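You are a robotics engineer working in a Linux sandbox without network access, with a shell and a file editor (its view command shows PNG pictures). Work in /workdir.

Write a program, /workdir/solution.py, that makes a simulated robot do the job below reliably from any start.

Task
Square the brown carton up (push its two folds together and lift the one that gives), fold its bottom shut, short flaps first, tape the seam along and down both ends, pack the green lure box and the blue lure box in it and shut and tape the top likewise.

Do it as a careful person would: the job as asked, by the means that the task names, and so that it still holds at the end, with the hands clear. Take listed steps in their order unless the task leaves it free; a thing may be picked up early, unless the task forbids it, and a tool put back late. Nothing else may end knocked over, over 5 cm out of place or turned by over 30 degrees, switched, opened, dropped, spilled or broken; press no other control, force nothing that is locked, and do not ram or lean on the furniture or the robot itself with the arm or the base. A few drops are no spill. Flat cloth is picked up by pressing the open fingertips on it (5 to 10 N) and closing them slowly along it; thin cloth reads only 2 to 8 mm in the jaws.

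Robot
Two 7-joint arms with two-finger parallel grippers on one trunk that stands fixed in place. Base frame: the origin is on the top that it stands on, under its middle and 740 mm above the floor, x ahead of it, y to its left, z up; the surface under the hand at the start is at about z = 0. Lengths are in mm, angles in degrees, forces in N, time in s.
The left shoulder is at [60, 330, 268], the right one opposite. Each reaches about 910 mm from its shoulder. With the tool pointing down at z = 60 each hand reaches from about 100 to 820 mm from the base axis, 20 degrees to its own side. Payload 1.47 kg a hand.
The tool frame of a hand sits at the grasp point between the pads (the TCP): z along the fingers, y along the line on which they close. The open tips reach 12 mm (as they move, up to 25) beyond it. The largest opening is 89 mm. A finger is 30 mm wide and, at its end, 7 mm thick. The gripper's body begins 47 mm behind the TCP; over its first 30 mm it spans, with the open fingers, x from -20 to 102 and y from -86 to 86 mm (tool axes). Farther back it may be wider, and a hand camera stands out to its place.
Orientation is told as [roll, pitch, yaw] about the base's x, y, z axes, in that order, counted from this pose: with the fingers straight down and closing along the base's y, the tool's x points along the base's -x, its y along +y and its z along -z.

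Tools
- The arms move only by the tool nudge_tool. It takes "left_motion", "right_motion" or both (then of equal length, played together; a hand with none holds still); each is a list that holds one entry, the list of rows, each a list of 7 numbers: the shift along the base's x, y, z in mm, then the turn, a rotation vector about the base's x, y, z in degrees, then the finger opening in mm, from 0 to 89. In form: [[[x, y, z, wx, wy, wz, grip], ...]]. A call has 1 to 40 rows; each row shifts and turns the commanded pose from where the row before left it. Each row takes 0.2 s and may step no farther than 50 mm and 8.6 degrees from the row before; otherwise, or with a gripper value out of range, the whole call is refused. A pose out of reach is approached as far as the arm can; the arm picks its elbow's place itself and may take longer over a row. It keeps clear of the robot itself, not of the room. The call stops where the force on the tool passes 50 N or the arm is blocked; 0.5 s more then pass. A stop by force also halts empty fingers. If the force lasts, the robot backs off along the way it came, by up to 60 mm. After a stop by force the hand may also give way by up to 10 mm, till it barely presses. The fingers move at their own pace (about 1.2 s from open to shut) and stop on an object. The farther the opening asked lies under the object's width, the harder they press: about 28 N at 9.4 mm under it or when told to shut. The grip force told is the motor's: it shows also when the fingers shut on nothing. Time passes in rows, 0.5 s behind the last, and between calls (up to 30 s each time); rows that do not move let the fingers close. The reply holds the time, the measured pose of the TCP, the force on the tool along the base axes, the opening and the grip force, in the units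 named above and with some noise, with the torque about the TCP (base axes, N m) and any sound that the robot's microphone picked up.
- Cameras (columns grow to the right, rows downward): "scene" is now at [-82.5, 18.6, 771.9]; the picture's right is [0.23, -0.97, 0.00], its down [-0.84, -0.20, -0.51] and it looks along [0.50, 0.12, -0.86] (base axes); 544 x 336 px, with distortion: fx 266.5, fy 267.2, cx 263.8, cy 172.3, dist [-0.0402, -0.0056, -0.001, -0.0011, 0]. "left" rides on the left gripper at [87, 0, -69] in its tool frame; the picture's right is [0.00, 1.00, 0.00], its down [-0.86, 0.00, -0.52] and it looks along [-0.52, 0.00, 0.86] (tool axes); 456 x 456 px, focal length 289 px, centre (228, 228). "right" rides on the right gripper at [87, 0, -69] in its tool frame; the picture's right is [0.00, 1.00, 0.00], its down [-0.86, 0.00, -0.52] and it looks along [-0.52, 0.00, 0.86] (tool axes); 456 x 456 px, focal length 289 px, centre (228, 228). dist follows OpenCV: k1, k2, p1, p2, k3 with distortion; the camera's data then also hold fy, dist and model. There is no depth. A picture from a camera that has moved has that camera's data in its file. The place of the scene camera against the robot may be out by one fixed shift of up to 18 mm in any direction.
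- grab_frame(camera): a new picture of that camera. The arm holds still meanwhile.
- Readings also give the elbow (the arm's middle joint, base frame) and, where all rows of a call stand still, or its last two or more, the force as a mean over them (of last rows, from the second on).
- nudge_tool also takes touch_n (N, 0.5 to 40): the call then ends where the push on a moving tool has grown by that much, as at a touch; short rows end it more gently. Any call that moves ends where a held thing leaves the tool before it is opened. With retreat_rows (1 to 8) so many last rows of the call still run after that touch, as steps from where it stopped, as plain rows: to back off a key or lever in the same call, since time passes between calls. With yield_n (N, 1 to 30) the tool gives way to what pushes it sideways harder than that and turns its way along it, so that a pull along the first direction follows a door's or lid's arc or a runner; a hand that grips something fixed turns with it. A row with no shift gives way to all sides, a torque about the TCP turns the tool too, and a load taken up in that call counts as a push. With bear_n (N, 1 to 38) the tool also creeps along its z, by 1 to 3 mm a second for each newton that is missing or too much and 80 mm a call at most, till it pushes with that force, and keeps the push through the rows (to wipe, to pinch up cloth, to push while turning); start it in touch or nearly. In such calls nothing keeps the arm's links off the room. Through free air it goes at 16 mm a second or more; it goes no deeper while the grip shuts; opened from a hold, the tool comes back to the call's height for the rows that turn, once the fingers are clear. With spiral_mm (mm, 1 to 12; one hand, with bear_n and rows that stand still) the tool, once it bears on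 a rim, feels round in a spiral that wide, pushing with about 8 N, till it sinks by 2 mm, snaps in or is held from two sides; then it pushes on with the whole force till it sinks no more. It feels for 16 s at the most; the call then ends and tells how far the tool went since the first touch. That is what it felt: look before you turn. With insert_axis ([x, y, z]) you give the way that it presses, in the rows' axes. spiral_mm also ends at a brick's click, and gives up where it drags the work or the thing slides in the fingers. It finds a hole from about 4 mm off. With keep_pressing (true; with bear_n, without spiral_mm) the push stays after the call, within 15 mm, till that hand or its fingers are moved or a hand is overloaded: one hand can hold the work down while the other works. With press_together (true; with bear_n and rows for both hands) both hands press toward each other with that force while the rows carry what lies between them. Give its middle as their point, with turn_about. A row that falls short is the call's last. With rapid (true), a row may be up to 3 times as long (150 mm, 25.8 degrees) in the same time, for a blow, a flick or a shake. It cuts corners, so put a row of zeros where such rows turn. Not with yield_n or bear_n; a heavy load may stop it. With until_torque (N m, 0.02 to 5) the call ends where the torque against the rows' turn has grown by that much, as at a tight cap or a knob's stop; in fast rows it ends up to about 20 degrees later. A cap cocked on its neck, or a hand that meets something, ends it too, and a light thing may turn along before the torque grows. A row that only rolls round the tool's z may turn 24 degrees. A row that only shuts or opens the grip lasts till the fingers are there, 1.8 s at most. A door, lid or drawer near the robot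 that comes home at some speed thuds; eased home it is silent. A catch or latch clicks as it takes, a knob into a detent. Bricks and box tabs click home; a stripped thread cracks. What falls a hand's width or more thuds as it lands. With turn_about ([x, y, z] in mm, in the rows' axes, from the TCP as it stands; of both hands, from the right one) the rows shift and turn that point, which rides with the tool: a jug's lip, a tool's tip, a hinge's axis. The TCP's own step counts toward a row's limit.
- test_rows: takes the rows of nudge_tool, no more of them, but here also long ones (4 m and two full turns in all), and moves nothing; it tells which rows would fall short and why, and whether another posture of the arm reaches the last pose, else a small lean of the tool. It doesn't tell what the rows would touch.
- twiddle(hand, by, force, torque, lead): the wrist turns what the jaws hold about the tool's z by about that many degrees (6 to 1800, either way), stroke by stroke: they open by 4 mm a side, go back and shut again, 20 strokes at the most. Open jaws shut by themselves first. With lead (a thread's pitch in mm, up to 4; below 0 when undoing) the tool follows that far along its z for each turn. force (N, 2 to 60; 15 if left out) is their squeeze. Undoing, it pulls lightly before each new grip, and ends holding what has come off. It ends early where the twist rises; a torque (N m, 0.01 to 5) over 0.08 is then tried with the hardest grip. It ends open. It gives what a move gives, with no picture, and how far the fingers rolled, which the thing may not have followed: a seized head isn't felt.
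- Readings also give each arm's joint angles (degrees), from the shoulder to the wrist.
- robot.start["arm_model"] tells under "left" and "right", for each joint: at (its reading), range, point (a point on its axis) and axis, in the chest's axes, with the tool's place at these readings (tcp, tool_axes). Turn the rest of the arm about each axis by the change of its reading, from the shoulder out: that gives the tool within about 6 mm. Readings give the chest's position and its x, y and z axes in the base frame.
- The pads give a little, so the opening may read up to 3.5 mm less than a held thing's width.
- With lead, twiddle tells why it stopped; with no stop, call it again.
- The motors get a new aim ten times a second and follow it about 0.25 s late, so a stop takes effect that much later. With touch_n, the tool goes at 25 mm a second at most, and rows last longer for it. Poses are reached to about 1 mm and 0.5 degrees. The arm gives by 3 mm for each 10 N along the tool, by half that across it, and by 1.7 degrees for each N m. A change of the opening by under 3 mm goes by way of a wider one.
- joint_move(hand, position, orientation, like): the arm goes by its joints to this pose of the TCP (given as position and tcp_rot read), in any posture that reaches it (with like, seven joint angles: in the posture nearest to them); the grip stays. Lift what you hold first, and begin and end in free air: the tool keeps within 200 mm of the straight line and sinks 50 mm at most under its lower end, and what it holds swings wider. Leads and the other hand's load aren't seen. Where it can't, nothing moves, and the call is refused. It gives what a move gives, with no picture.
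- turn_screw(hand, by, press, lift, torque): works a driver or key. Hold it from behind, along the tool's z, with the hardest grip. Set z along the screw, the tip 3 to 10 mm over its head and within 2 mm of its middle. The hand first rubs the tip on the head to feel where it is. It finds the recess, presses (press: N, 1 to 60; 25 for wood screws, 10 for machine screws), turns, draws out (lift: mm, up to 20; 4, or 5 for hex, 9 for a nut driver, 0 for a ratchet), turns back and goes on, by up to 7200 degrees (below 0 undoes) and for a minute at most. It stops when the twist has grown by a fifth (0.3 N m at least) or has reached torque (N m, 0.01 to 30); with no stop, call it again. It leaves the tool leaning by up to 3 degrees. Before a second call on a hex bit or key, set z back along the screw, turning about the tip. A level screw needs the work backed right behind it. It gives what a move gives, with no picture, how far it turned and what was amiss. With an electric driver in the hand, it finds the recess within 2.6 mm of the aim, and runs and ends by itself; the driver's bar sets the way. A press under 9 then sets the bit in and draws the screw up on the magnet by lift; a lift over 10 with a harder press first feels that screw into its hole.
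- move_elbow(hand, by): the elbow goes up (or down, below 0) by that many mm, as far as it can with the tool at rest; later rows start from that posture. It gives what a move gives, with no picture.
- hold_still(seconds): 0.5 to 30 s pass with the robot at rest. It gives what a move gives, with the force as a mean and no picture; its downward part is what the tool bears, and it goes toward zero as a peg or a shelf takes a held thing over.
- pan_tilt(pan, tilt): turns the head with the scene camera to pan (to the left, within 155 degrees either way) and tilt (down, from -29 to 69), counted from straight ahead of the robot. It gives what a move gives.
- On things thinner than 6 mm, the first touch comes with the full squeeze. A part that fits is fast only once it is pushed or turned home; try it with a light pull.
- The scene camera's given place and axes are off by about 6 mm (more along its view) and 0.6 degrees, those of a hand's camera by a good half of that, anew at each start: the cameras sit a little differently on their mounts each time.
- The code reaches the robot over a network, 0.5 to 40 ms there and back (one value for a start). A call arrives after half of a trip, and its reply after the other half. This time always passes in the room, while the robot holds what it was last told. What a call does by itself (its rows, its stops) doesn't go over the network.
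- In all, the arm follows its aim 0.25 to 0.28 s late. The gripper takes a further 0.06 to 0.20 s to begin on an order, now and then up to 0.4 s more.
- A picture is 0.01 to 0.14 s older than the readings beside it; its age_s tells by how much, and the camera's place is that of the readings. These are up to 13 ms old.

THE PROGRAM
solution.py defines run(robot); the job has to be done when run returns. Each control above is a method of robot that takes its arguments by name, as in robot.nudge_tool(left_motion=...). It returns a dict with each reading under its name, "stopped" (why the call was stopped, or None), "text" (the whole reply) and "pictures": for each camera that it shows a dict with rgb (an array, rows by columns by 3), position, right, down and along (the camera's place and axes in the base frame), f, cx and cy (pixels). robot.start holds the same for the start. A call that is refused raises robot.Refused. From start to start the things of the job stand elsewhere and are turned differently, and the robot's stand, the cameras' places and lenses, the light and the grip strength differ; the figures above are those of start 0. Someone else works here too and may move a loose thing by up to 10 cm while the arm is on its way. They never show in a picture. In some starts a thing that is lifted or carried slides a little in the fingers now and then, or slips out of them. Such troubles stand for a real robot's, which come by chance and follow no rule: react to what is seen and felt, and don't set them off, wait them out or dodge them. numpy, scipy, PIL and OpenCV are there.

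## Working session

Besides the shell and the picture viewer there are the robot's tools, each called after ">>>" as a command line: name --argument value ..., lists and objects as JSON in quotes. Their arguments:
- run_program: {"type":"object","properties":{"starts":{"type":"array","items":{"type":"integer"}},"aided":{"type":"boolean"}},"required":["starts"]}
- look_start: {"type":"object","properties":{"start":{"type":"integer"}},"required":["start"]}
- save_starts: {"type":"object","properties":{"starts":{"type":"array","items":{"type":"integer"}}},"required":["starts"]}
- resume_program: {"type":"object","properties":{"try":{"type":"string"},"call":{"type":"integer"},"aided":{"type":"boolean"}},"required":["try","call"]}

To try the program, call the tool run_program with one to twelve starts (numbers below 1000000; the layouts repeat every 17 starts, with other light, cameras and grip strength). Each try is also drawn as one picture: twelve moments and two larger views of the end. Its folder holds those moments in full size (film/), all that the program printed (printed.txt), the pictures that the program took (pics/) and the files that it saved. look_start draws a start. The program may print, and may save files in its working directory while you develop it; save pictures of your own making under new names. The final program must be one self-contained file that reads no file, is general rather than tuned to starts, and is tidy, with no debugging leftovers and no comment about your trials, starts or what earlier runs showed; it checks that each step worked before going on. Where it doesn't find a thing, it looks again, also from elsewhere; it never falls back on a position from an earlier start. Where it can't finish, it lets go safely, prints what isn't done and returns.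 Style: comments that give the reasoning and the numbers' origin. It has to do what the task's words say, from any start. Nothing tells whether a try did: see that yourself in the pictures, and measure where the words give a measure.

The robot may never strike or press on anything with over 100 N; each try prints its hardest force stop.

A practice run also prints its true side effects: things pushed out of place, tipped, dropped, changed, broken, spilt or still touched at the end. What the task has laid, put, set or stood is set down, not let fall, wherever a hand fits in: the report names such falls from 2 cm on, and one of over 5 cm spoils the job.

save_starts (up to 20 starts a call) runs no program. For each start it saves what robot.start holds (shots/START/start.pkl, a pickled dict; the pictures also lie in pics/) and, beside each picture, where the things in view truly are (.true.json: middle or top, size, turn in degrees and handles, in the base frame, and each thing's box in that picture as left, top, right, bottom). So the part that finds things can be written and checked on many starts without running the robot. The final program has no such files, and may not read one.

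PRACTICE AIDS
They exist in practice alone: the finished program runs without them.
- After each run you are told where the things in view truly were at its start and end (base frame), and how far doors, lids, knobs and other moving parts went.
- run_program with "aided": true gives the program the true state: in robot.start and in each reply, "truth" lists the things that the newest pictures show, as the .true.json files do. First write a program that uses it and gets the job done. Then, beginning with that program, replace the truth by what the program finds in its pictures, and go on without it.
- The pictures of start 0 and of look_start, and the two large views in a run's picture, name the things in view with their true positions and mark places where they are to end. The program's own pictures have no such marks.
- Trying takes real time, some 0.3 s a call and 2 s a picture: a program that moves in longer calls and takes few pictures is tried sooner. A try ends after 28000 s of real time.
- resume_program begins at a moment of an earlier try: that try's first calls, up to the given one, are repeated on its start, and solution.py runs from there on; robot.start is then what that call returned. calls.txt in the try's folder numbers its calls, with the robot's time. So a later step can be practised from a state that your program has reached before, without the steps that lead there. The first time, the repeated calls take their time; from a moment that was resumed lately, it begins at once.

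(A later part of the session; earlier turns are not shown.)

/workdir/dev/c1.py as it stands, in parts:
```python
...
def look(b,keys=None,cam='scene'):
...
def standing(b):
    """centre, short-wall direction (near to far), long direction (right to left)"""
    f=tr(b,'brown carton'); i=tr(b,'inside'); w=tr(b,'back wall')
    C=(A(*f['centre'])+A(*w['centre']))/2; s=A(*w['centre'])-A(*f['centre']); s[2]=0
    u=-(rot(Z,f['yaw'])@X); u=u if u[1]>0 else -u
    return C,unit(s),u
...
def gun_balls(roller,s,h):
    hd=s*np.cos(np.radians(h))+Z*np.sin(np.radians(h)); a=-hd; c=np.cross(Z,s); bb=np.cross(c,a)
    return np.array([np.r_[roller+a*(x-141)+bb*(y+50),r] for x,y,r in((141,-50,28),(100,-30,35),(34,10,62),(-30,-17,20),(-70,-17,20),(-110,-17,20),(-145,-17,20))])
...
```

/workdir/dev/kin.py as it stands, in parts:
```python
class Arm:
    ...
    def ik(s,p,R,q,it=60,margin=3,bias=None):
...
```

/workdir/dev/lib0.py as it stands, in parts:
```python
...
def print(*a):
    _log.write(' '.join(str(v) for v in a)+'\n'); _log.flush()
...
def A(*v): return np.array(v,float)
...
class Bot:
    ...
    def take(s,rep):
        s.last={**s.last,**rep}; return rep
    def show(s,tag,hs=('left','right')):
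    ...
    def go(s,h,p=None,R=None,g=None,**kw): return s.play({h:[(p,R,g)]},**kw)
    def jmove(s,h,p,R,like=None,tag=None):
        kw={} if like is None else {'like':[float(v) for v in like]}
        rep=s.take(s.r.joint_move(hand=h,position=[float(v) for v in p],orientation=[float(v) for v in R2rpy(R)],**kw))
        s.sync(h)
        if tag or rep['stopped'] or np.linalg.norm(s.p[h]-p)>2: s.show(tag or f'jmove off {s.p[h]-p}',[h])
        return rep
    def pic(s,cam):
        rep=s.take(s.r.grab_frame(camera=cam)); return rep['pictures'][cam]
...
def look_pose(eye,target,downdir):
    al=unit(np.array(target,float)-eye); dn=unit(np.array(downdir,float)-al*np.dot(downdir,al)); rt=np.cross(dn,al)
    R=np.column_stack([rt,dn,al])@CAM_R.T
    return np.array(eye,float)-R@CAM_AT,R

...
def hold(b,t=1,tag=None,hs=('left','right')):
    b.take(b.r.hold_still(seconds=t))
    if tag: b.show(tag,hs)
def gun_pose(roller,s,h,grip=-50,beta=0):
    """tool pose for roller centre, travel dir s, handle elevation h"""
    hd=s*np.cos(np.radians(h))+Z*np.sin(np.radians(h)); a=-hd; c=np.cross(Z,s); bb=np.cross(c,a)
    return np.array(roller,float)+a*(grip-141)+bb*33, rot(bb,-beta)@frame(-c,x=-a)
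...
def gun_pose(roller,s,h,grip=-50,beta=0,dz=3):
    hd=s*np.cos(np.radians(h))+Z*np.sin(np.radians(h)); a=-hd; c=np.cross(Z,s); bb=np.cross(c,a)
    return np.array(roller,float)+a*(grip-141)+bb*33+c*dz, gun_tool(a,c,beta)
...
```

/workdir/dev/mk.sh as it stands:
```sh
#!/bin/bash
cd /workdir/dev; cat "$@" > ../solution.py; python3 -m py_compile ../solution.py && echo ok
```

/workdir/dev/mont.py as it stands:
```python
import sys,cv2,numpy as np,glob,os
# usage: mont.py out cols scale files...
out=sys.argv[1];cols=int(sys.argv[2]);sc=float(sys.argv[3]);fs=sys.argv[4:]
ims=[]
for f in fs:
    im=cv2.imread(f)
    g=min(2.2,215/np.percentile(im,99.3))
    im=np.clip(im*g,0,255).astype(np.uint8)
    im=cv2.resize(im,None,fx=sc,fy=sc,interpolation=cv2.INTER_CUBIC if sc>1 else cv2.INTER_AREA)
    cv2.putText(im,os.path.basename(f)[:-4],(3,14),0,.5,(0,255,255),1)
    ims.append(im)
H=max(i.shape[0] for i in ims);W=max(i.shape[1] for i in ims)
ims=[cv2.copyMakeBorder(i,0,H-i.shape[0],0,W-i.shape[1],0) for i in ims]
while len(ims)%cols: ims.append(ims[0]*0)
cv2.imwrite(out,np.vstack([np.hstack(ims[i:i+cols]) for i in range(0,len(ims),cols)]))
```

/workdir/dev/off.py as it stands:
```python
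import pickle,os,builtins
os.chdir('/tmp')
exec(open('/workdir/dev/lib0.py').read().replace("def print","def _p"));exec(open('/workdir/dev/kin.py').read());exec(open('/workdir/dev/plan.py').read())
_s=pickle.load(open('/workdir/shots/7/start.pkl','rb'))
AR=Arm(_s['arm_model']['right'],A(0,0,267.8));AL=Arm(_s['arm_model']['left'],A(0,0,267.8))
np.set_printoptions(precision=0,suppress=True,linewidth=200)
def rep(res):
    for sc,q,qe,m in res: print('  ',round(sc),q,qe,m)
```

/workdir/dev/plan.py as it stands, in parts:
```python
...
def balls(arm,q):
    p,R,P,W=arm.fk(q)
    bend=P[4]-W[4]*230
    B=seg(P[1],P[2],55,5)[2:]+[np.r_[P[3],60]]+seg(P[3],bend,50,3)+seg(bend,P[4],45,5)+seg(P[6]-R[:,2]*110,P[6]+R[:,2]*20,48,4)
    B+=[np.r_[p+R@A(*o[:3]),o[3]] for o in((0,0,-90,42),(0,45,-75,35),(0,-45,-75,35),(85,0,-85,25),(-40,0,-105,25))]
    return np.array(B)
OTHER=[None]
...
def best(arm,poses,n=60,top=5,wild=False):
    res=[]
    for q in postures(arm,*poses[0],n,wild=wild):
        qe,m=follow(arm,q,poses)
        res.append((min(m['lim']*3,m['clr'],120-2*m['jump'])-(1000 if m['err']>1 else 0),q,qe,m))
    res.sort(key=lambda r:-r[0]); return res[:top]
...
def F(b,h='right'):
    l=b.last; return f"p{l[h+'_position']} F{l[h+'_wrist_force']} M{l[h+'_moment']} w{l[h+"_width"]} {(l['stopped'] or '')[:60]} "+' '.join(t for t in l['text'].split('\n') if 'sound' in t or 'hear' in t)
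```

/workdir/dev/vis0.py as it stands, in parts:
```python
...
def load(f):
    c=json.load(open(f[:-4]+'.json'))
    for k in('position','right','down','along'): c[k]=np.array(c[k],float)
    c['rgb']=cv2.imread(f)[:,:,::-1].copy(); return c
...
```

View /workdir/runs/038_start12/film.png

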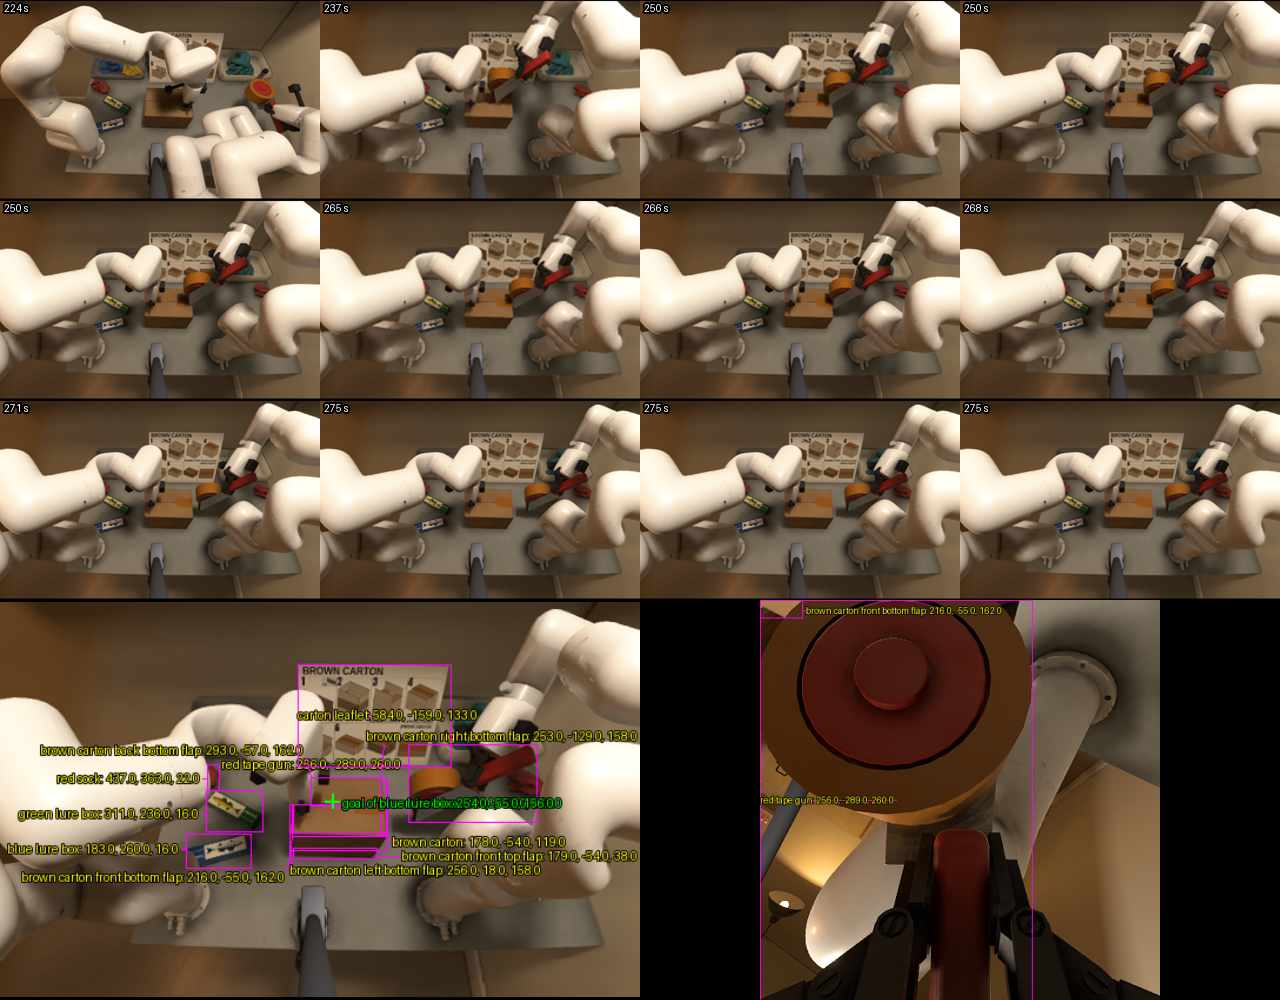

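```bash
cd /workdir; ls v; for d in runs/0*; do echo -n "$(basename $d):$(ls $d/pics/*.png 2>/dev/null | wc -l) "; done; echo; python3 - <<'E'
import json,glob
f=sorted(glob.glob('/workdir/shots/12/**/*scene.true.json',recursive=True))
for t in json.load(open(f[0]))['things']: print(t)
E
```

```text
a.png
all0.png
all1.png
b.png
s0.png
002_start10:3 003_start10:11 004_start6:5 005_start6:15 006_start12:4 007_start12:16 008_start12:14 009_start12:12 010_start12:17 011_start7:11 012_start7:16 013_start7:10 014_start7:10 015_start7:8 016_start7:0 017_start7:7 018_start7:7 019_start7:7 020_start12:14 021_start12:5 022_start12:0 023_start12:12 024_start12:27 025_start12:10 026_start12:13 027_start12:11 028_start12:11 029_start12:13 030_start12:4 031_start12:10 032_start12:15 033_start12:14 034_start12:11 035_start12:13 036_start12:13 037_start12:7 038_start12:9 
{'name': 'green lure box', 'centre': [311.0, 236.0, 16.0], 'size': [165.0, 50.0, 32.0], 'yaw': -118.0, 'tilt': 0, 'foot_top_z': [0.0, 32.0], 'box': [171, 139, 221, 173]}
{'name': 'brown carton inside', 'top': [129.0, -136.0, 79.0], 'size': [208.0, 138.0], 'yaw': -67.0}
{'name': 'blue lure box', 'centre': [183.0, 260.0, 16.0], 'size': [165.0, 50.0, 32.0], 'yaw': 107.0, 'tilt': 0, 'foot_top_z': [0.0, 32.0], 'box': [156, 175, 211, 207]}
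{'name': 'carton leaflet', 'centre': [584.0, -159.0, 133.0], 'size': [420.0, 193.0, 265.0], 'yaw': -89.0, 'tilt': 0, 'foot_top_z': [0.0, 265.0], 'box': [247, 24, 375, 117]}
{'name': 'red sock', 'centre': [437.0, 363.0, 22.0], 'corners': [[386.0, 321.0, 30.0], [442.0, 303.0, 7.0], [483.0, 405.0, 10.0], [456.0, 429.0, 15.0]], 'top_z': 60.0, 'box': [148, 114, 182, 139]}
{'name': 'teal t-shirt', 'centre': [626.0, -580.0, 39.0], 'corners': [[522.0, -629.0, 19.0], [713.0, -653.0, 10.0], [698.0, -512.0, 6.0], [571.0, -479.0, 5.0]], 'top_z': 125.0, 'box': [380, 56, 431, 101]}
{'name': 'shirt basket', 'centre': [622.0, -576.0, 35.0], 'size': [330.0, 232.0, 70.0], 'yaw': -90.0, 'tilt': 0, 'foot_top_z': [0.0, 70.0], 'box': [365, 55, 461, 113]}
{'name': 'yellow wiping cloth', 'centre': [581.0, 176.0, 22.0], 'corners': [[513.0, 231.0, 45.0], [518.0, 90.0, 47.0], [693.0, 177.0, 11.0], [671.0, 220.0, 15.0]], 'top_z': 64.0, 'box': [200, 72, 240, 104]}
{'name': 'brown carton back top flap', 'centre': [297.0, -226.0, 11.0], 'handles': [[324.0, -215.0, 11.0]], 'moves': 'turns', 'axis': [-0.4, 0.92, 0.0], 'pivot': [262.0, -242.0, 11.0], 'now': 0.0, 'shut_open': [90.0, 0.0], 'box': [297, 140, 361, 180]}
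{'name': 'washing basket', 'centre': [622.0, 264.0, 25.0], 'size': [355.0, 232.0, 50.0], 'yaw': -90.0, 'tilt': 0, 'foot_top_z': [0.0, 50.0], 'box': [145, 59, 243, 112]}
{'name': 'blue wiping cloth', 'centre': [624.0, 318.0, 21.0], 'corners': [[526.0, 356.0, 5.0], [558.0, 242.0, 20.0], [711.0, 227.0, 16.0], [669.0, 384.0, 7.0]], 'top_z': 57.0, 'box': [161, 69, 210, 104]}
{'name': 'brown carton back wall', 'centre': [222.0, -259.0, 11.0], 'moves': 'turns', 'axis': [-0.92, -0.4, 0.0], 'pivot': [266.0, -360.0, 9.0], 'now': 178.0, 'shut_open': [90.0, 0.0], 'box': [307, 157, 377, 204]}
{'name': 'red sock', 'centre': [420.0, -670.0, 24.0], 'corners': [[373.0, -715.0, 44.0], [471.0, -694.0, 14.0], [476.0, -648.0, 17.0], [398.0, -622.0, 14.0]], 'top_z': 61.0, 'box': [428, 115, 461, 136]}
{'name': 'red tape gun', 'centre': [177.0, -525.0, 29.0], 'size': [307.0, 125.0, 58.0], 'yaw': 1.0, 'tilt': 0, 'foot_top_z': [0.0, 58.0], 'handles': [[84.0, -543.0, 29.0]], 'box': [423, 165, 451, 239]}
{'name': 'brown carton left top flap', 'centre': [220.0, -58.0, 8.0], 'handles': [[247.0, -46.0, 8.0]], 'moves': 'turns', 'axis': [-0.4, 0.92, -0.03], 'pivot': [185.0, -73.0, 8.0], 'now': 0.0, 'shut_open': [90.0, 0.0], 'box': [257, 164, 306, 199]}
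{'name': 'brown carton front top flap', 'centre': [237.0, -89.0, 2.0], 'handles': [[265.0, -77.0, 2.0]], 'moves': 'turns', 'axis': [0.4, -0.92, 0.0], 'pivot': [202.0, -104.0, 2.0], 'now': 0.0, 'shut_open': [90.0, 0.0], 'box': [258, 163, 307, 197]}
```

```bash
cd /workdir; python3 dev/mont.py v/a.png 5 0.6 runs/003*/pics/*.png runs/005*/pics/*.png; ls runs/003*/pics/*.png runs/005*/pics/*.png | tr '\n' ' '
```

```text
runs/003_start10/pics/000_left.png runs/003_start10/pics/000_right.png runs/003_start10/pics/000_scene.png runs/003_start10/pics/003_right.png runs/003_start10/pics/005_right.png runs/003_start10/pics/008_right.png runs/003_start10/pics/010_right.png runs/003_start10/pics/012_scene.png runs/003_start10/pics/015_right.png runs/003_start10/pics/017_right.png runs/003_start10/pics/020_scene.png runs/005_start6/pics/000_left.png runs/005_start6/pics/000_right.png runs/005_start6/pics/000_scene.png runs/005_start6/pics/009_scene.png runs/005_start6/pics/017_scene.png runs/005_start6/pics/019_scene.png runs/005_start6/pics/021_scene.png runs/005_start6/pics/023_scene.png runs/005_start6/pics/025_scene.png runs/005_start6/pics/027_scene.png runs/005_start6/pics/029_scene.png runs/005_start6/pics/031_scene.png runs/005_start6/pics/033_scene.png runs/005_start6/pics/035_scene.png runs/005_start6/pics/038_scene.png 
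```

View /workdir/v/a.png

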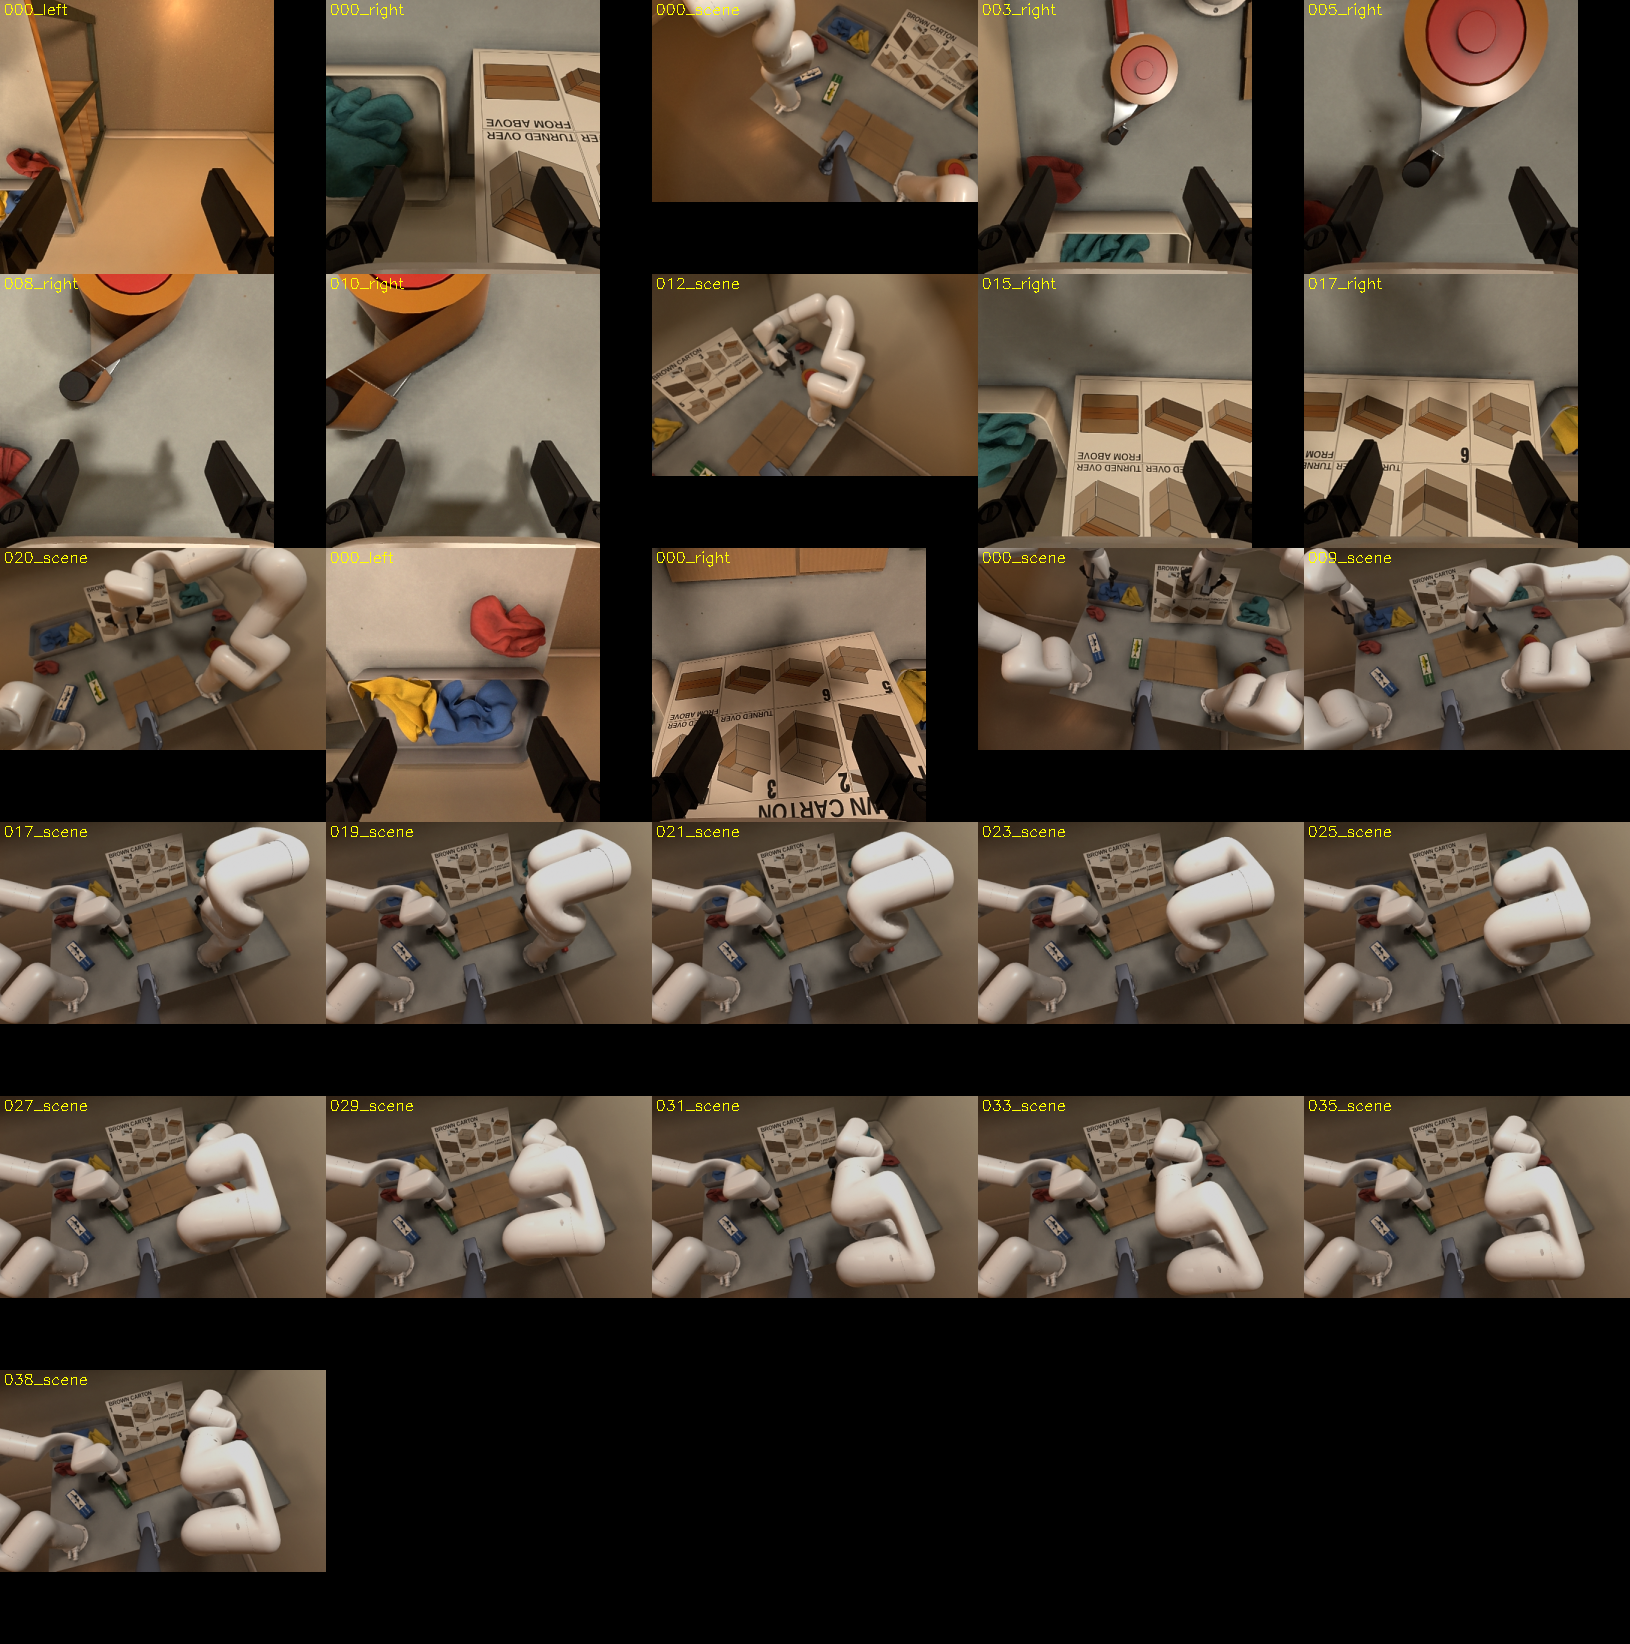

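```bash
cd /workdir; python3 - <<'E'
import cv2,numpy as np
d='runs/003_start10/pics/'
a=cv2.imread(d+'005_right.png')[120:340,110:330];b=cv2.imread(d+'008_right.png')[20:240,60:280];c=cv2.imread(d+'010_right.png')[60:280,0:220]
e=cv2.imread(d+'015_right.png')[170:280,170:456][::-1,::-1];f=cv2.imread(d+'017_right.png')[170:280,0:286][::-1,::-1]
top=np.hstack([cv2.resize(np.clip(x*1.5,0,255).astype(np.uint8),(440,440),interpolation=cv2.INTER_CUBIC) for x in(a,b,c)])
bot=np.hstack([cv2.resize(x,(660,254),interpolation=cv2.INTER_CUBIC) for x in(f,e)])
cv2.imwrite('v/a.png',np.vstack([top,bot]))
E
```

```text
(no output)
```

View /workdir/v/a.png

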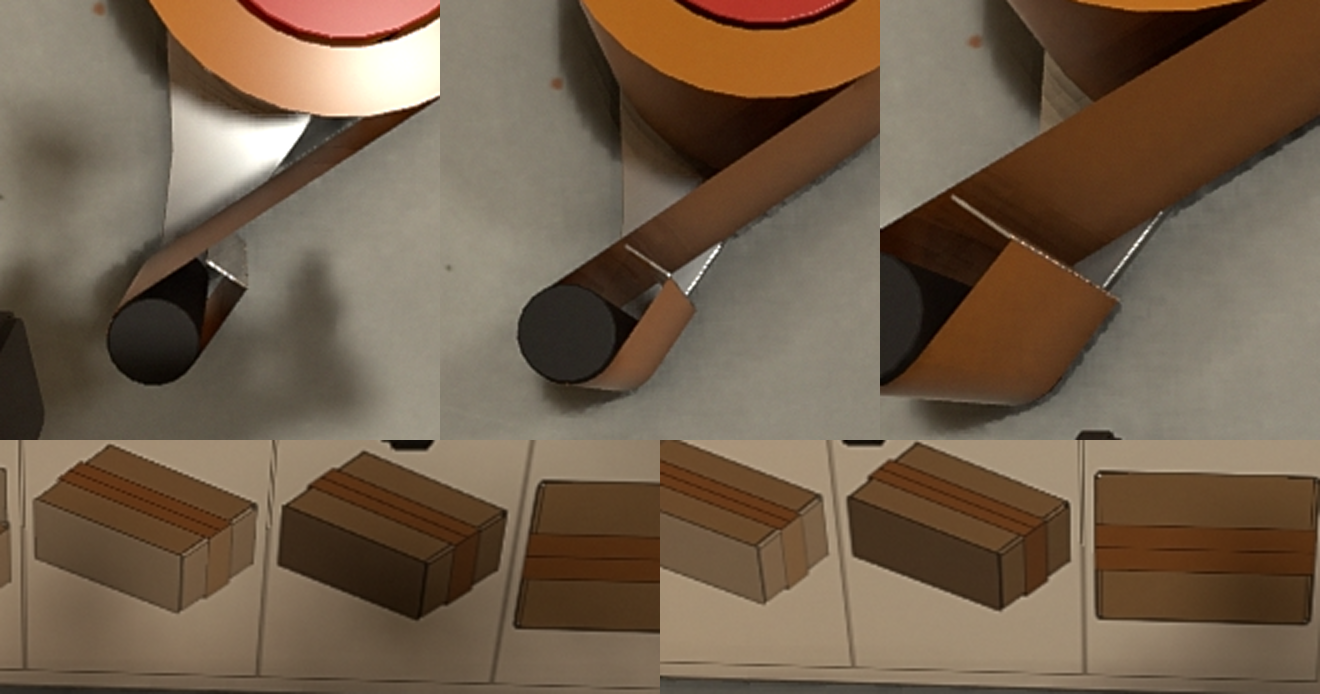

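```bash
cd /workdir/dev; cat ../runs/037*/log.txt | cut -c1-250 | head -12; tail -5 ../runs/037*/calls.txt | cut -c1-200; cat > t.py <<'E'
exec(open('/workdir/dev/off.py').read());exec(open('/workdir/dev/c1.py').read())
s=-Y
qR,_=AR.ik(*gun_pose(A(255,-180,165),s,40,beta=46),[18,19,15,90,37,88,66]);print(qR)
OTHER[0]=np.vstack([balls(AR,qR),gun_balls(A(255,-180,165),s,40),[[255,y,120,90] for y in(-100,-50,0)]])
for eye in [(120,-170,200),(120,-190,230),(130,-170,260),(400,-170,230),(390,-190,260)]:
  for dd in(-Z,Z,Y,-Y):
    r=best(AL,[look_pose(A(*eye),A(255,-175,145),dd)],n=20,top=1,wild=True)
    if r and r[0][0]>0: print(eye,dd,end='');rep(r)
E
python3 t.py
```

```text
[off [-0.8  1.9 -4. ]] t=225.9 
     left [255.6, -135.2, 250.2] [0.1, -0.3, -90.6] F [0.0, 0.2, -0.5] M [-0.02, 0.01, 0.02] w 40.4 0.1 q [8, 11, 63, 106, -11, 68, 164]
      T 227.5 bbf:51.1 bw:90.4@[334,-57,119] fbf:51.4
p[260.2, 27.6, 188.4] F[0.2, 2.3, 8.1] M[0.03, 0.05, -0.01] w41.1 stopped in row 9 (left hand): the force on the tool changed  
   reach right [-54. -23.  43. 102.  38. 143. -11.] {'lim': 35, 'clr': 49, 'why': 'other', 'err': 0.1, 'jump': 4}
[up] t=234.4 
     right [258.2, -187.3, 452.6] [-38.3, -36.6, -155.6] F [-0.2, -0.6, -4.1] M [-0.25, 0.03, 0.04] w 21.9 26.9 q [-50, -22, 40, 102, 37, 142, -9]
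p[258.0, -157.9, 381.3] F[0.2, 0.7, -4.0] M[-0.22, -0.02, -0.03] w21.9  
      T {'name': 'red tape gun', 'centre': [260.0, -117.0, 346.0], 'size': [307.0, 125.0, 58.0], 'yaw': 82.0, 'tilt': 87, 'foot_top_z': [180.0, 511.0], 'handles': [[254.0, -178.0, 418.0]]}
p[259.4, -157.9, 359.2] F[-0.1, -0.6, -0.1] M[-0.01, 0.0, -0.07] w21.9  
t_moment: [-0.01, 0.0, -0.07]
right_width: 21.9
120 248.6 s nudge_tool
121 250.1 s hold_still
122 250.1 s grab_frame
123 250.1 s grab_frame
124 250.1 s grab_frame
[ -7. -10. -11. 125.  20. 123. -37.]
(130, -170, 260) [0. 1. 0.]   1 [  87.   -7.   -7.  144. -100.   32.   62.] [  87.   -7.   -7.  144. -100.   32.   62.] {'lim': 37, 'clr': 1, 'why': 'other', 'err': 0.3, 'jump': 0}
(400, -170, 230) [0. 1. 0.]   16 [ 158.  -68. -101.  111.   -1.   55.  -22.] [ 158.  -68. -101.  111.   -1.   55.  -22.] {'lim': 17, 'clr': 16, 'why': 'other', 'err': 0.0, 'jump': 0}
(390, -190, 260) [0. 1. 0.]   30 [ 165.  -53. -106.  105.    4.   60.  -27.] [ 165.  -53. -106.  105.    4.   60.  -27.] {'lim': 10, 'clr': 38, 'why': 'other', 'err': 0.0, 'jump': 0}
```

```bash
cd /workdir/dev; python3 - <<'E'
s=open('lib0.py').read()
s=s.replace("""        s.last={**s.last,**rep}; return rep""","""        for t in rep.get('text','').split('\\n'):
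            if any(k in t.lower() for k in('sound','heard','microph','click','thud')): print('   SND',t[:200])
        s.last={**s.last,**rep}; return rep""")
open('lib0.py','w').write(s)
E
cat > e20.py <<'E'
def run(robot):
    b=Bot(robot); K='bw fbf bbf'
    b.pic('scene');C,s,u=standing(b);top=165;s=-u
    p,R=gun_pose(A(0,0,0),s,60,beta=46); r=b.p['right']-p; print(r)
    e1=C*A(1,1,0)+s*114+Z*top; rho=r[2]-top
    b.go('left',b.p['left']+Z*40,step=6);look(b,K)
    b.go('left',A(330,120,330))
    b.jmove('left',*look_pose(A(390,-180,250),A(255,-175,150),Y),like=[165,-53,-106,105,4,60,-27],tag='eye')
    b.pic('left')
    def to(r,h,t=.5,pic=1):
        b.go('right',*gun_pose(r,s,h,beta=46),step=4,turn=3);hold(b,t);print(r,h,F(b))
        if pic:b.pic('left')
    to(r,40)
    for t in np.radians([0,30,60,90]): to(e1+rho*(s*np.sin(t)+Z*np.cos(t)),40,pic=t>1.5)
    for z in(25,55): to(e1+s*rho-Z*z,40)
    to(e1+s*(rho+15)-Z*55,40)
    to(e1+s*(rho+40)-Z*55,40)
    to(e1+s*(rho+80)-Z*45,40);look(b,K)
E
./mk.sh lib0.py kin.py plan.py c1.py e20.py
```

```text
ok
```

>>> resume_program --try "037_start12" --call 124 --aided true

```text
start 12: the program ran to its end; ended at 286 s after 34 calls; force stops 0; side effects: tape gun is still touched; order carton back bottom is still touched; picture: runs/039_start12/film.png
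truly, at the start (base frame, mm): green lure box middle [311.0, 236.0, 16.0], turned -118.0 degrees; brown carton inside top [129.0, -136.0, 79.0], turned -67.0 degrees; blue lure box middle [183.0, 260.0, 16.0], turned 107.0 degrees; carton leaflet middle [584.0, -159.0, 133.0], turned -89.0 degrees; red sock middle [437.0, 363.0, 22.0]; teal t-shirt middle [626.0, -580.0, 39.0]; shirt basket middle [622.0, -576.0, 35.0], turned -90.0 degrees; yellow wiping cloth middle [581.0, 176.0, 22.0]; brown carton back top flap middle [297.0, -226.0, 11.0], turned to 0.0 degrees (shut 90.0, open 0.0); washing basket middle [622.0, 264.0, 25.0], turned -90.0 degrees; blue wiping cloth middle [624.0, 318.0, 21.0]; brown carton back wall middle [222.0, -259.0, 11.0], turned to 178.0 degrees (shut 90.0, open 0.0); red sock middle [420.0, -670.0, 24.0]; red tape gun middle [177.0, -525.0, 29.0], turned 1.0 degrees; brown carton left top flap middle [220.0, -58.0, 8.0], turned to 0.0 degrees (shut 90.0, open 0.0); brown carton front top flap middle [237.0, -89.0, 2.0], turned to 0.0 degrees (shut 90.0, open 0.0)
truly, at the end (base frame, mm): brown carton middle [171.0, -49.0, 119.0], turned -92.0 degrees; green lure box middle [311.0, 236.0, 16.0], turned -118.0 degrees; brown carton inside top [248.0, -51.0, 156.0], turned -92.0 degrees; blue lure box middle [183.0, 260.0, 16.0], turned 107.0 degrees; brown carton right bottom flap middle [246.0, -125.0, 158.0], turned to 89.8 degrees (shut 90.0, open 0.0); red tape gun middle [253.0, -335.0, 246.0], turned 89.0 degrees; brown carton back bottom flap middle [286.0, -53.0, 162.0], turned to 90.1 degrees (shut 90.0, open 0.0); brown carton right wall middle [245.0, -164.0, 119.0], turned to 89.7 degrees (shut 90.0, open 0.0);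 brown carton back wall middle [324.0, -54.0, 119.0], turned to 90.3 degrees (shut 90.0, open 0.0); brown carton front bottom flap middle [209.0, -50.0, 162.0], turned to 89.9 degrees (shut 90.0, open 0.0); brown carton right top flap middle [245.0, -164.0, 41.0], turned to -0.0 degrees (shut 90.0, open 0.0); brown carton left bottom flap middle [250.0, 22.0, 158.0], turned to 89.8 degrees (shut 90.0, open 0.0); brown carton back top flap middle [327.0, -54.0, 38.0], turned to -3.2 degrees (shut 90.0, open 0.0); brown carton front top flap middle [173.0, -49.0, 38.0], turned to 3.8 degrees (shut 90.0, open 0.0); carton leaflet middle [584.0, -159.0, 133.0], turned -89.0 degrees; red sock middle [420.0, -670.0, 24.0]
truly, parts that move: brown carton back top flap turns from 90 (shut) to 0 (open) degrees: 0 at the start, -3.2 to 0 on the way, -3.2 at the end; brown carton back wall turns from 90 (shut) to 0 (open) degrees: 178 at the start, 90.3 to 178 on the way, 90.3 at the end; brown carton left top flap turns from 90 (shut) to 0 (open) degrees: 0 at the start, 0 to 0.3 on the way, 0.3 at the end; brown carton front top flap turns from 90 (shut) to 0 (open) degrees: 0 at the start, 0 to 4.3 on the way, 3.8 at the end; brown carton left bottom flap turns from 90 (shut) to 0 (open) degrees: 89.7 at the start, 89.7 to 91.2 on the way, 89.8 at the end; brown carton left wall turns from 90 (shut) to 0 (open) degrees: 89.7 at the start, 89.7 to 89.7 on the way, 89.7 at the end; brown carton front bottom flap turns from 90 (shut) to 0 (open) degrees: 90 at the start, 89.9 to 90.1 on the way, 89.9 at the end; brown carton back bottom flap turns from 90 (shut) to 0 (open) degrees: 89.8 at the start, 89.8 to 90.4 on the way, 90.1 at the end
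```

```bash
cd /workdir/dev; ./pr; ./crop 78 78 378 378 1.1 4 left
```

```text
/workdir/runs/039_start12
[ 255.7 -156.8  177.7]
      T 252.1 bbf:89.8 bw:90.3@[334,-57,119] fbf:90.0
   SND heard: rip
[eye] t=257.4 
     left [311.6, -138.8, 196.5] [58.2, 17.5, 114.5] F [5.0, 3.6, 18.2] M [-0.05, 0.54, -0.06] w 43.4 5.4 q [161, -57, -103, 108, 5, 58, -27]
     ['heard: rip']
[ 255.7 -156.8  177.7] 40 p[254.3, -280.8, 324.2] F[-2.1, 1.9, -1.6] M[0.09, 0.66, 0.37] w21.9  
[ 255.  -169.5  177.7] 40 p[254.4, -293.7, 324.8] F[-0.3, 0.2, -3.1] M[-0.3, 0.07, 0.08] w21.9  
[ 254.9 -175.8  176. ] 40 p[254.5, -300.4, 322.9] F[0.0, 0.5, -4.6] M[-0.29, -0.01, -0.02] w21.9  
[ 254.8 -180.5  171.3] 40 p[254.2, -305.2, 318.6] F[-0.5, -0.8, -3.5] M[-0.34, 0.02, -0.02] w21.9  
[ 254.8 -182.2  165. ] 40 p[254.9, -307.2, 312.1] F[-0.1, 1.0, -3.7] M[-0.29, 0.0, 0.02] w21.9  
[ 254.8 -182.2  140. ] 40 p[254.7, -306.9, 286.2] F[0.7, -0.2, -4.0] M[-0.29, -0.04, 0.02] w21.9  
[ 254.8 -182.2  110. ] 40 p[254.7, -306.6, 256.5] F[0.2, 0.9, -4.2] M[-0.31, 0.02, -0.01] w21.9  
[ 254.5 -197.2  110. ] 40 p[253.7, -320.9, 256.9] F[-0.3, -0.3, -3.9] M[-0.34, -0.03, -0.02] w21.9  
[ 254.1 -222.2  110. ] 40 p[252.9, -346.1, 256.1] F[-0.1, -0.3, -3.5] M[-0.27, -0.01, -0.02] w21.9  
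   SND heard: snap
[ 253.4 -262.2  120. ] 40 p[252.5, -386.3, 266.1] F[0.4, 0.0, -4.5] M[-0.3, -0.01, 0.05] w21.9  
      T 285.8 bbf:90.1 bw:90.3@[324,-54,119] fbf:89.9
```

View /workdir/v/a.png

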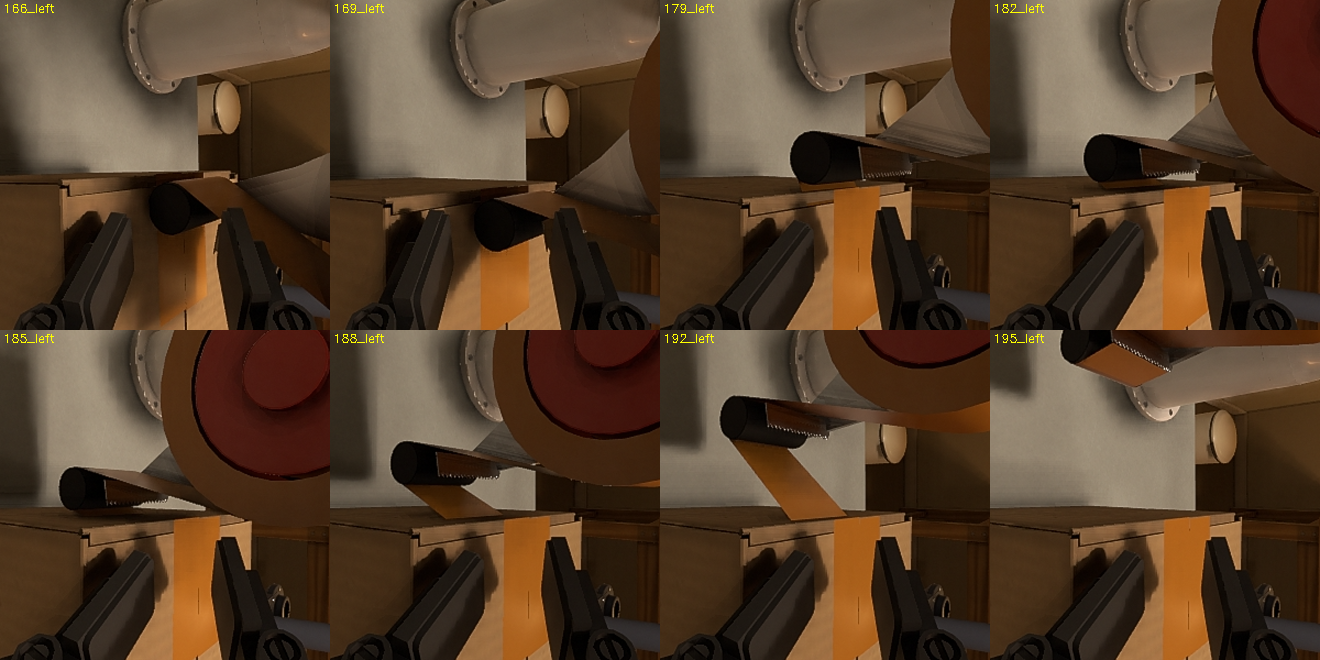

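```bash
cd /workdir/dev; cat > e20.py <<'E'
def run(robot):
    b=Bot(robot); K='bw fbf bbf'
    b.pic('scene');C,s,u=standing(b);top=165;s=-u
    p,R=gun_pose(A(0,0,0),s,60,beta=46); r=b.p['right']-p; print(r)
    e1=C*A(1,1,0)+s*114+Z*top; rho=r[2]-top
    b.go('left',b.p['left']+Z*40,step=6);look(b,K)
    b.go('left',A(330,120,330))
    p,R=look_pose(A(400,-165,250),A(265,-165,150),Y)
    b.jmove('left',p+Z*40,R,like=[165,-53,-106,105,4,60,-27],tag='eye')
    b.go('left',p+Z*14);b.go('left',p-Z*10,touch_n=10,step=3);print(F(b,'left'))
    def to(r,h,t=.5,pic=1,**k):
        b.go('right',*gun_pose(r,s,h,beta=46),step=4,turn=3,**k);hold(b,t);print(r,h,F(b))
        if pic:b.pic('left')
    to(r,40,pic=0)
    for t in np.radians([0,30,60,90]): to(e1+rho*(s*np.sin(t)+Z*np.cos(t)),40,pic=0)
    to(e1+s*rho-Z*8,40,pic=0)
    b.go('right',b.p['right']-s*12,step=1.5,touch_n=3);hold(b,.5);print(F(b));b.pic('left')
    r=b.p['right']-gun_pose(A(0,0,0),s,40,beta=46)[0];print((r-e1)@s)
    for z in(25,50): to(r-Z*z,40)
    r=r-Z*50
    to(r+s*5,50);to(r+s*10,60);to(r+s*20,60);to(r+s*35,60);to(r+s*60,60);look(b,K)
    b.go('right',b.p['right']+A(0,-150,120))
    b.go('left',b.p['left']+Z*40)
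    b.go('left',*look_pose(A(390,-310,250),A(255,-165,125),Y));b.pic('left')
E
./mk.sh lib0.py kin.py plan.py c1.py e20.py
```

```text
ok
```

>>> resume_program --try "037_start12" --call 124 --aided true

```text
start 12: the program ran to its end; ended at 301 s after 48 calls; force stops 0; side effects: tape gun is still touched; picture: runs/040_start12/film.png
truly, at the start (base frame, mm): green lure box middle [311.0, 236.0, 16.0], turned -118.0 degrees; brown carton inside top [129.0, -136.0, 79.0], turned -67.0 degrees; blue lure box middle [183.0, 260.0, 16.0], turned 107.0 degrees; carton leaflet middle [584.0, -159.0, 133.0], turned -89.0 degrees; red sock middle [437.0, 363.0, 22.0]; teal t-shirt middle [626.0, -580.0, 39.0]; shirt basket middle [622.0, -576.0, 35.0], turned -90.0 degrees; yellow wiping cloth middle [581.0, 176.0, 22.0]; brown carton back top flap middle [297.0, -226.0, 11.0], turned to 0.0 degrees (shut 90.0, open 0.0); washing basket middle [622.0, 264.0, 25.0], turned -90.0 degrees; blue wiping cloth middle [624.0, 318.0, 21.0]; brown carton back wall middle [222.0, -259.0, 11.0], turned to 178.0 degrees (shut 90.0, open 0.0); red sock middle [420.0, -670.0, 24.0]; red tape gun middle [177.0, -525.0, 29.0], turned 1.0 degrees; brown carton left top flap middle [220.0, -58.0, 8.0], turned to 0.0 degrees (shut 90.0, open 0.0); brown carton front top flap middle [237.0, -89.0, 2.0], turned to 0.0 degrees (shut 90.0, open 0.0)
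truly, at the end (base frame, mm): brown carton middle [181.0, -47.0, 119.0], turned -93.0 degrees; green lure box middle [311.0, 236.0, 16.0], turned -118.0 degrees; brown carton inside top [258.0, -50.0, 156.0], turned -93.0 degrees; blue lure box middle [183.0, 260.0, 16.0], turned 107.0 degrees; red tape gun middle [257.0, -413.0, 371.0], turned 87.0 degrees; brown carton right bottom flap middle [255.0, -124.0, 158.0], turned to 89.7 degrees (shut 90.0, open 0.0); brown carton back bottom flap middle [297.0, -53.0, 162.0], turned to 89.6 degrees (shut 90.0, open 0.0); brown carton right wall middle [253.0, -162.0, 119.0], turned to 89.6 degrees (shut 90.0, open 0.0); brown carton back wall middle [335.0, -54.0, 119.0], turned to 90.4 degrees (shut 90.0, open 0.0); brown carton front bottom flap middle [219.0, -48.0, 162.0], turned to 89.7 degrees (shut 90.0, open 0.0); brown carton right top flap middle [253.0, -162.0, 42.0], turned to -0.0 degrees (shut 90.0, open 0.0); brown carton left bottom flap middle [261.0, 23.0, 158.0], turned to 89.7 degrees (shut 90.0, open 0.0); brown carton back top flap middle [334.0, -54.0, 38.0], turned to 0.5 degrees (shut 90.0, open 0.0); brown carton front top flap middle [182.0, -47.0, 38.0], turned to 1.3 degrees (shut 90.0, open 0.0); carton leaflet middle [584.0, -159.0, 133.0], turned -89.0 degrees
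truly, parts that move: brown carton back top flap turns from 90 (shut) to 0 (open) degrees: 0 at the start, 0 to 0.5 on the way, 0.5 at the end; brown carton back wall turns from 90 (shut) to 0 (open) degrees: 178 at the start, 90.3 to 178 on the way, 90.4 at the end; brown carton left top flap turns from 90 (shut) to 0 (open) degrees: 0 at the start, 0 to 0.3 on the way, 0.3 at the end; brown carton front top flap turns from 90 (shut) to 0 (open) degrees: 0 at the start, 0 to 2 on the way, 1.3 at the end; brown carton left bottom flap turns from 90 (shut) to 0 (open) degrees: 89.7 at the start, 89.7 to 89.7 on the way, 89.7 at the end; brown carton left wall turns from 90 (shut) to 0 (open) degrees: 89.7 at the start, 89.7 to 89.7 on the way, 89.7 at the end; brown carton front bottom flap turns from 90 (shut) to 0 (open) degrees: 90 at the start, 89.7 to 90 on the way, 89.7 at the end; brown carton back bottom flap turns from 90 (shut) to 0 (open) degrees: 89.8 at the start, 89.6 to 89.8 on the way, 89.6 at the end
```

```bash
cd /workdir/dev; ./pr; ./crop 78 78 378 378 1.0 5 left
```

```text
/workdir/runs/040_start12
[ 255.7 -156.8  177.7]
      T 252.1 bbf:89.8 bw:90.3@[334,-57,119] fbf:90.0
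   SND heard: rip
[eye] t=257.2 
     left [317.3, -126.1, 227.2] [57.6, 17.9, 115.9] F [2.6, 0.5, -0.5] M [0.0, 0.0, -0.01] w 40.6 0.1 q [157, -53, -100, 109, 8, 59, -27]
     ['heard: rip']
p[315.4, -127.2, 197.1] F[-0.3, 0.8, 2.2] M[0.01, -0.01, -0.02] w40.7 stopped in row 6 (left hand): the force on the tool changed  
[ 255.7 -156.8  177.7] 40 p[257.1, -281.7, 325.9] F[-0.7, 1.1, -4.5] M[-0.18, 0.02, 0.01] w21.9  
[ 255.  -169.5  177.7] 40 p[256.2, -294.0, 325.7] F[-0.4, -0.4, -4.4] M[-0.32, 0.02, -0.01] w21.9  
[ 254.9 -175.8  176. ] 40 p[256.6, -300.4, 323.7] F[0.1, 0.7, -4.7] M[-0.29, -0.02, 0.0] w21.9  
[ 254.8 -180.5  171.3] 40 p[256.3, -305.0, 318.9] F[-0.3, 0.8, -3.8] M[-0.31, 0.06, -0.02] w21.9  
[ 254.8 -182.2  165. ] 40 p[255.8, -307.3, 312.7] F[0.0, 0.5, -3.9] M[-0.33, 0.02, 0.01] w21.9  
[ 254.8 -182.2  157. ] 40 p[256.2, -307.2, 305.1] F[0.4, 0.4, -4.0] M[-0.3, 0.01, 0.0] w21.9  
p[255.8, -301.8, 304.2] F[-0.5, -1.8, -3.8] M[-0.51, -0.03, -0.04] w21.9  
6.97572742771244
[ 255.3 -176.5  131.9] 40 p[256.1, -302.6, 279.8] F[-0.1, -1.0, -4.3] M[-0.5, 0.04, -0.08] w21.9  
[ 255.3 -176.5  106.9] 40 p[256.1, -302.5, 254.4] F[0.3, -2.2, -4.1] M[-0.51, 0.02, -0.02] w21.9  
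[ 255.2 -181.5  106.9] 50 p[256.2, -279.7, 273.7] F[-0.4, -0.2, -4.3] M[-0.28, 0.01, -0.04] w21.9  
[ 255.1 -186.5  106.9] 60 p[256.8, -254.5, 288.5] F[-1.1, -1.9, -3.8] M[-0.29, 0.1, 0.1] w21.9  
[ 254.9 -196.5  106.9] 60 p[256.7, -263.9, 287.6] F[-0.1, -0.5, -4.9] M[-0.22, -0.01, -0.02] w21.9  
[ 254.7 -211.5  106.9] 60 p[256.6, -278.2, 287.6] F[-0.3, 0.1, -4.4] M[-0.25, -0.02, 0.02] w21.9  
   SND heard: snap
[ 254.2 -236.5  106.9] 60 p[255.9, -304.0, 287.4] F[0.1, 0.1, -4.0] M[-0.24, -0.04, -0.01] w21.9  
      T 297.2 bbf:89.6 bw:90.4@[335,-54,119] fbf:89.7
   !!  ['left hand out of reach, approached as far as the arm can: row 3 (row 3: joint 1 at its end (1 is at the shoulder); short by 19.0 mm and 7.0 degrees)']
```

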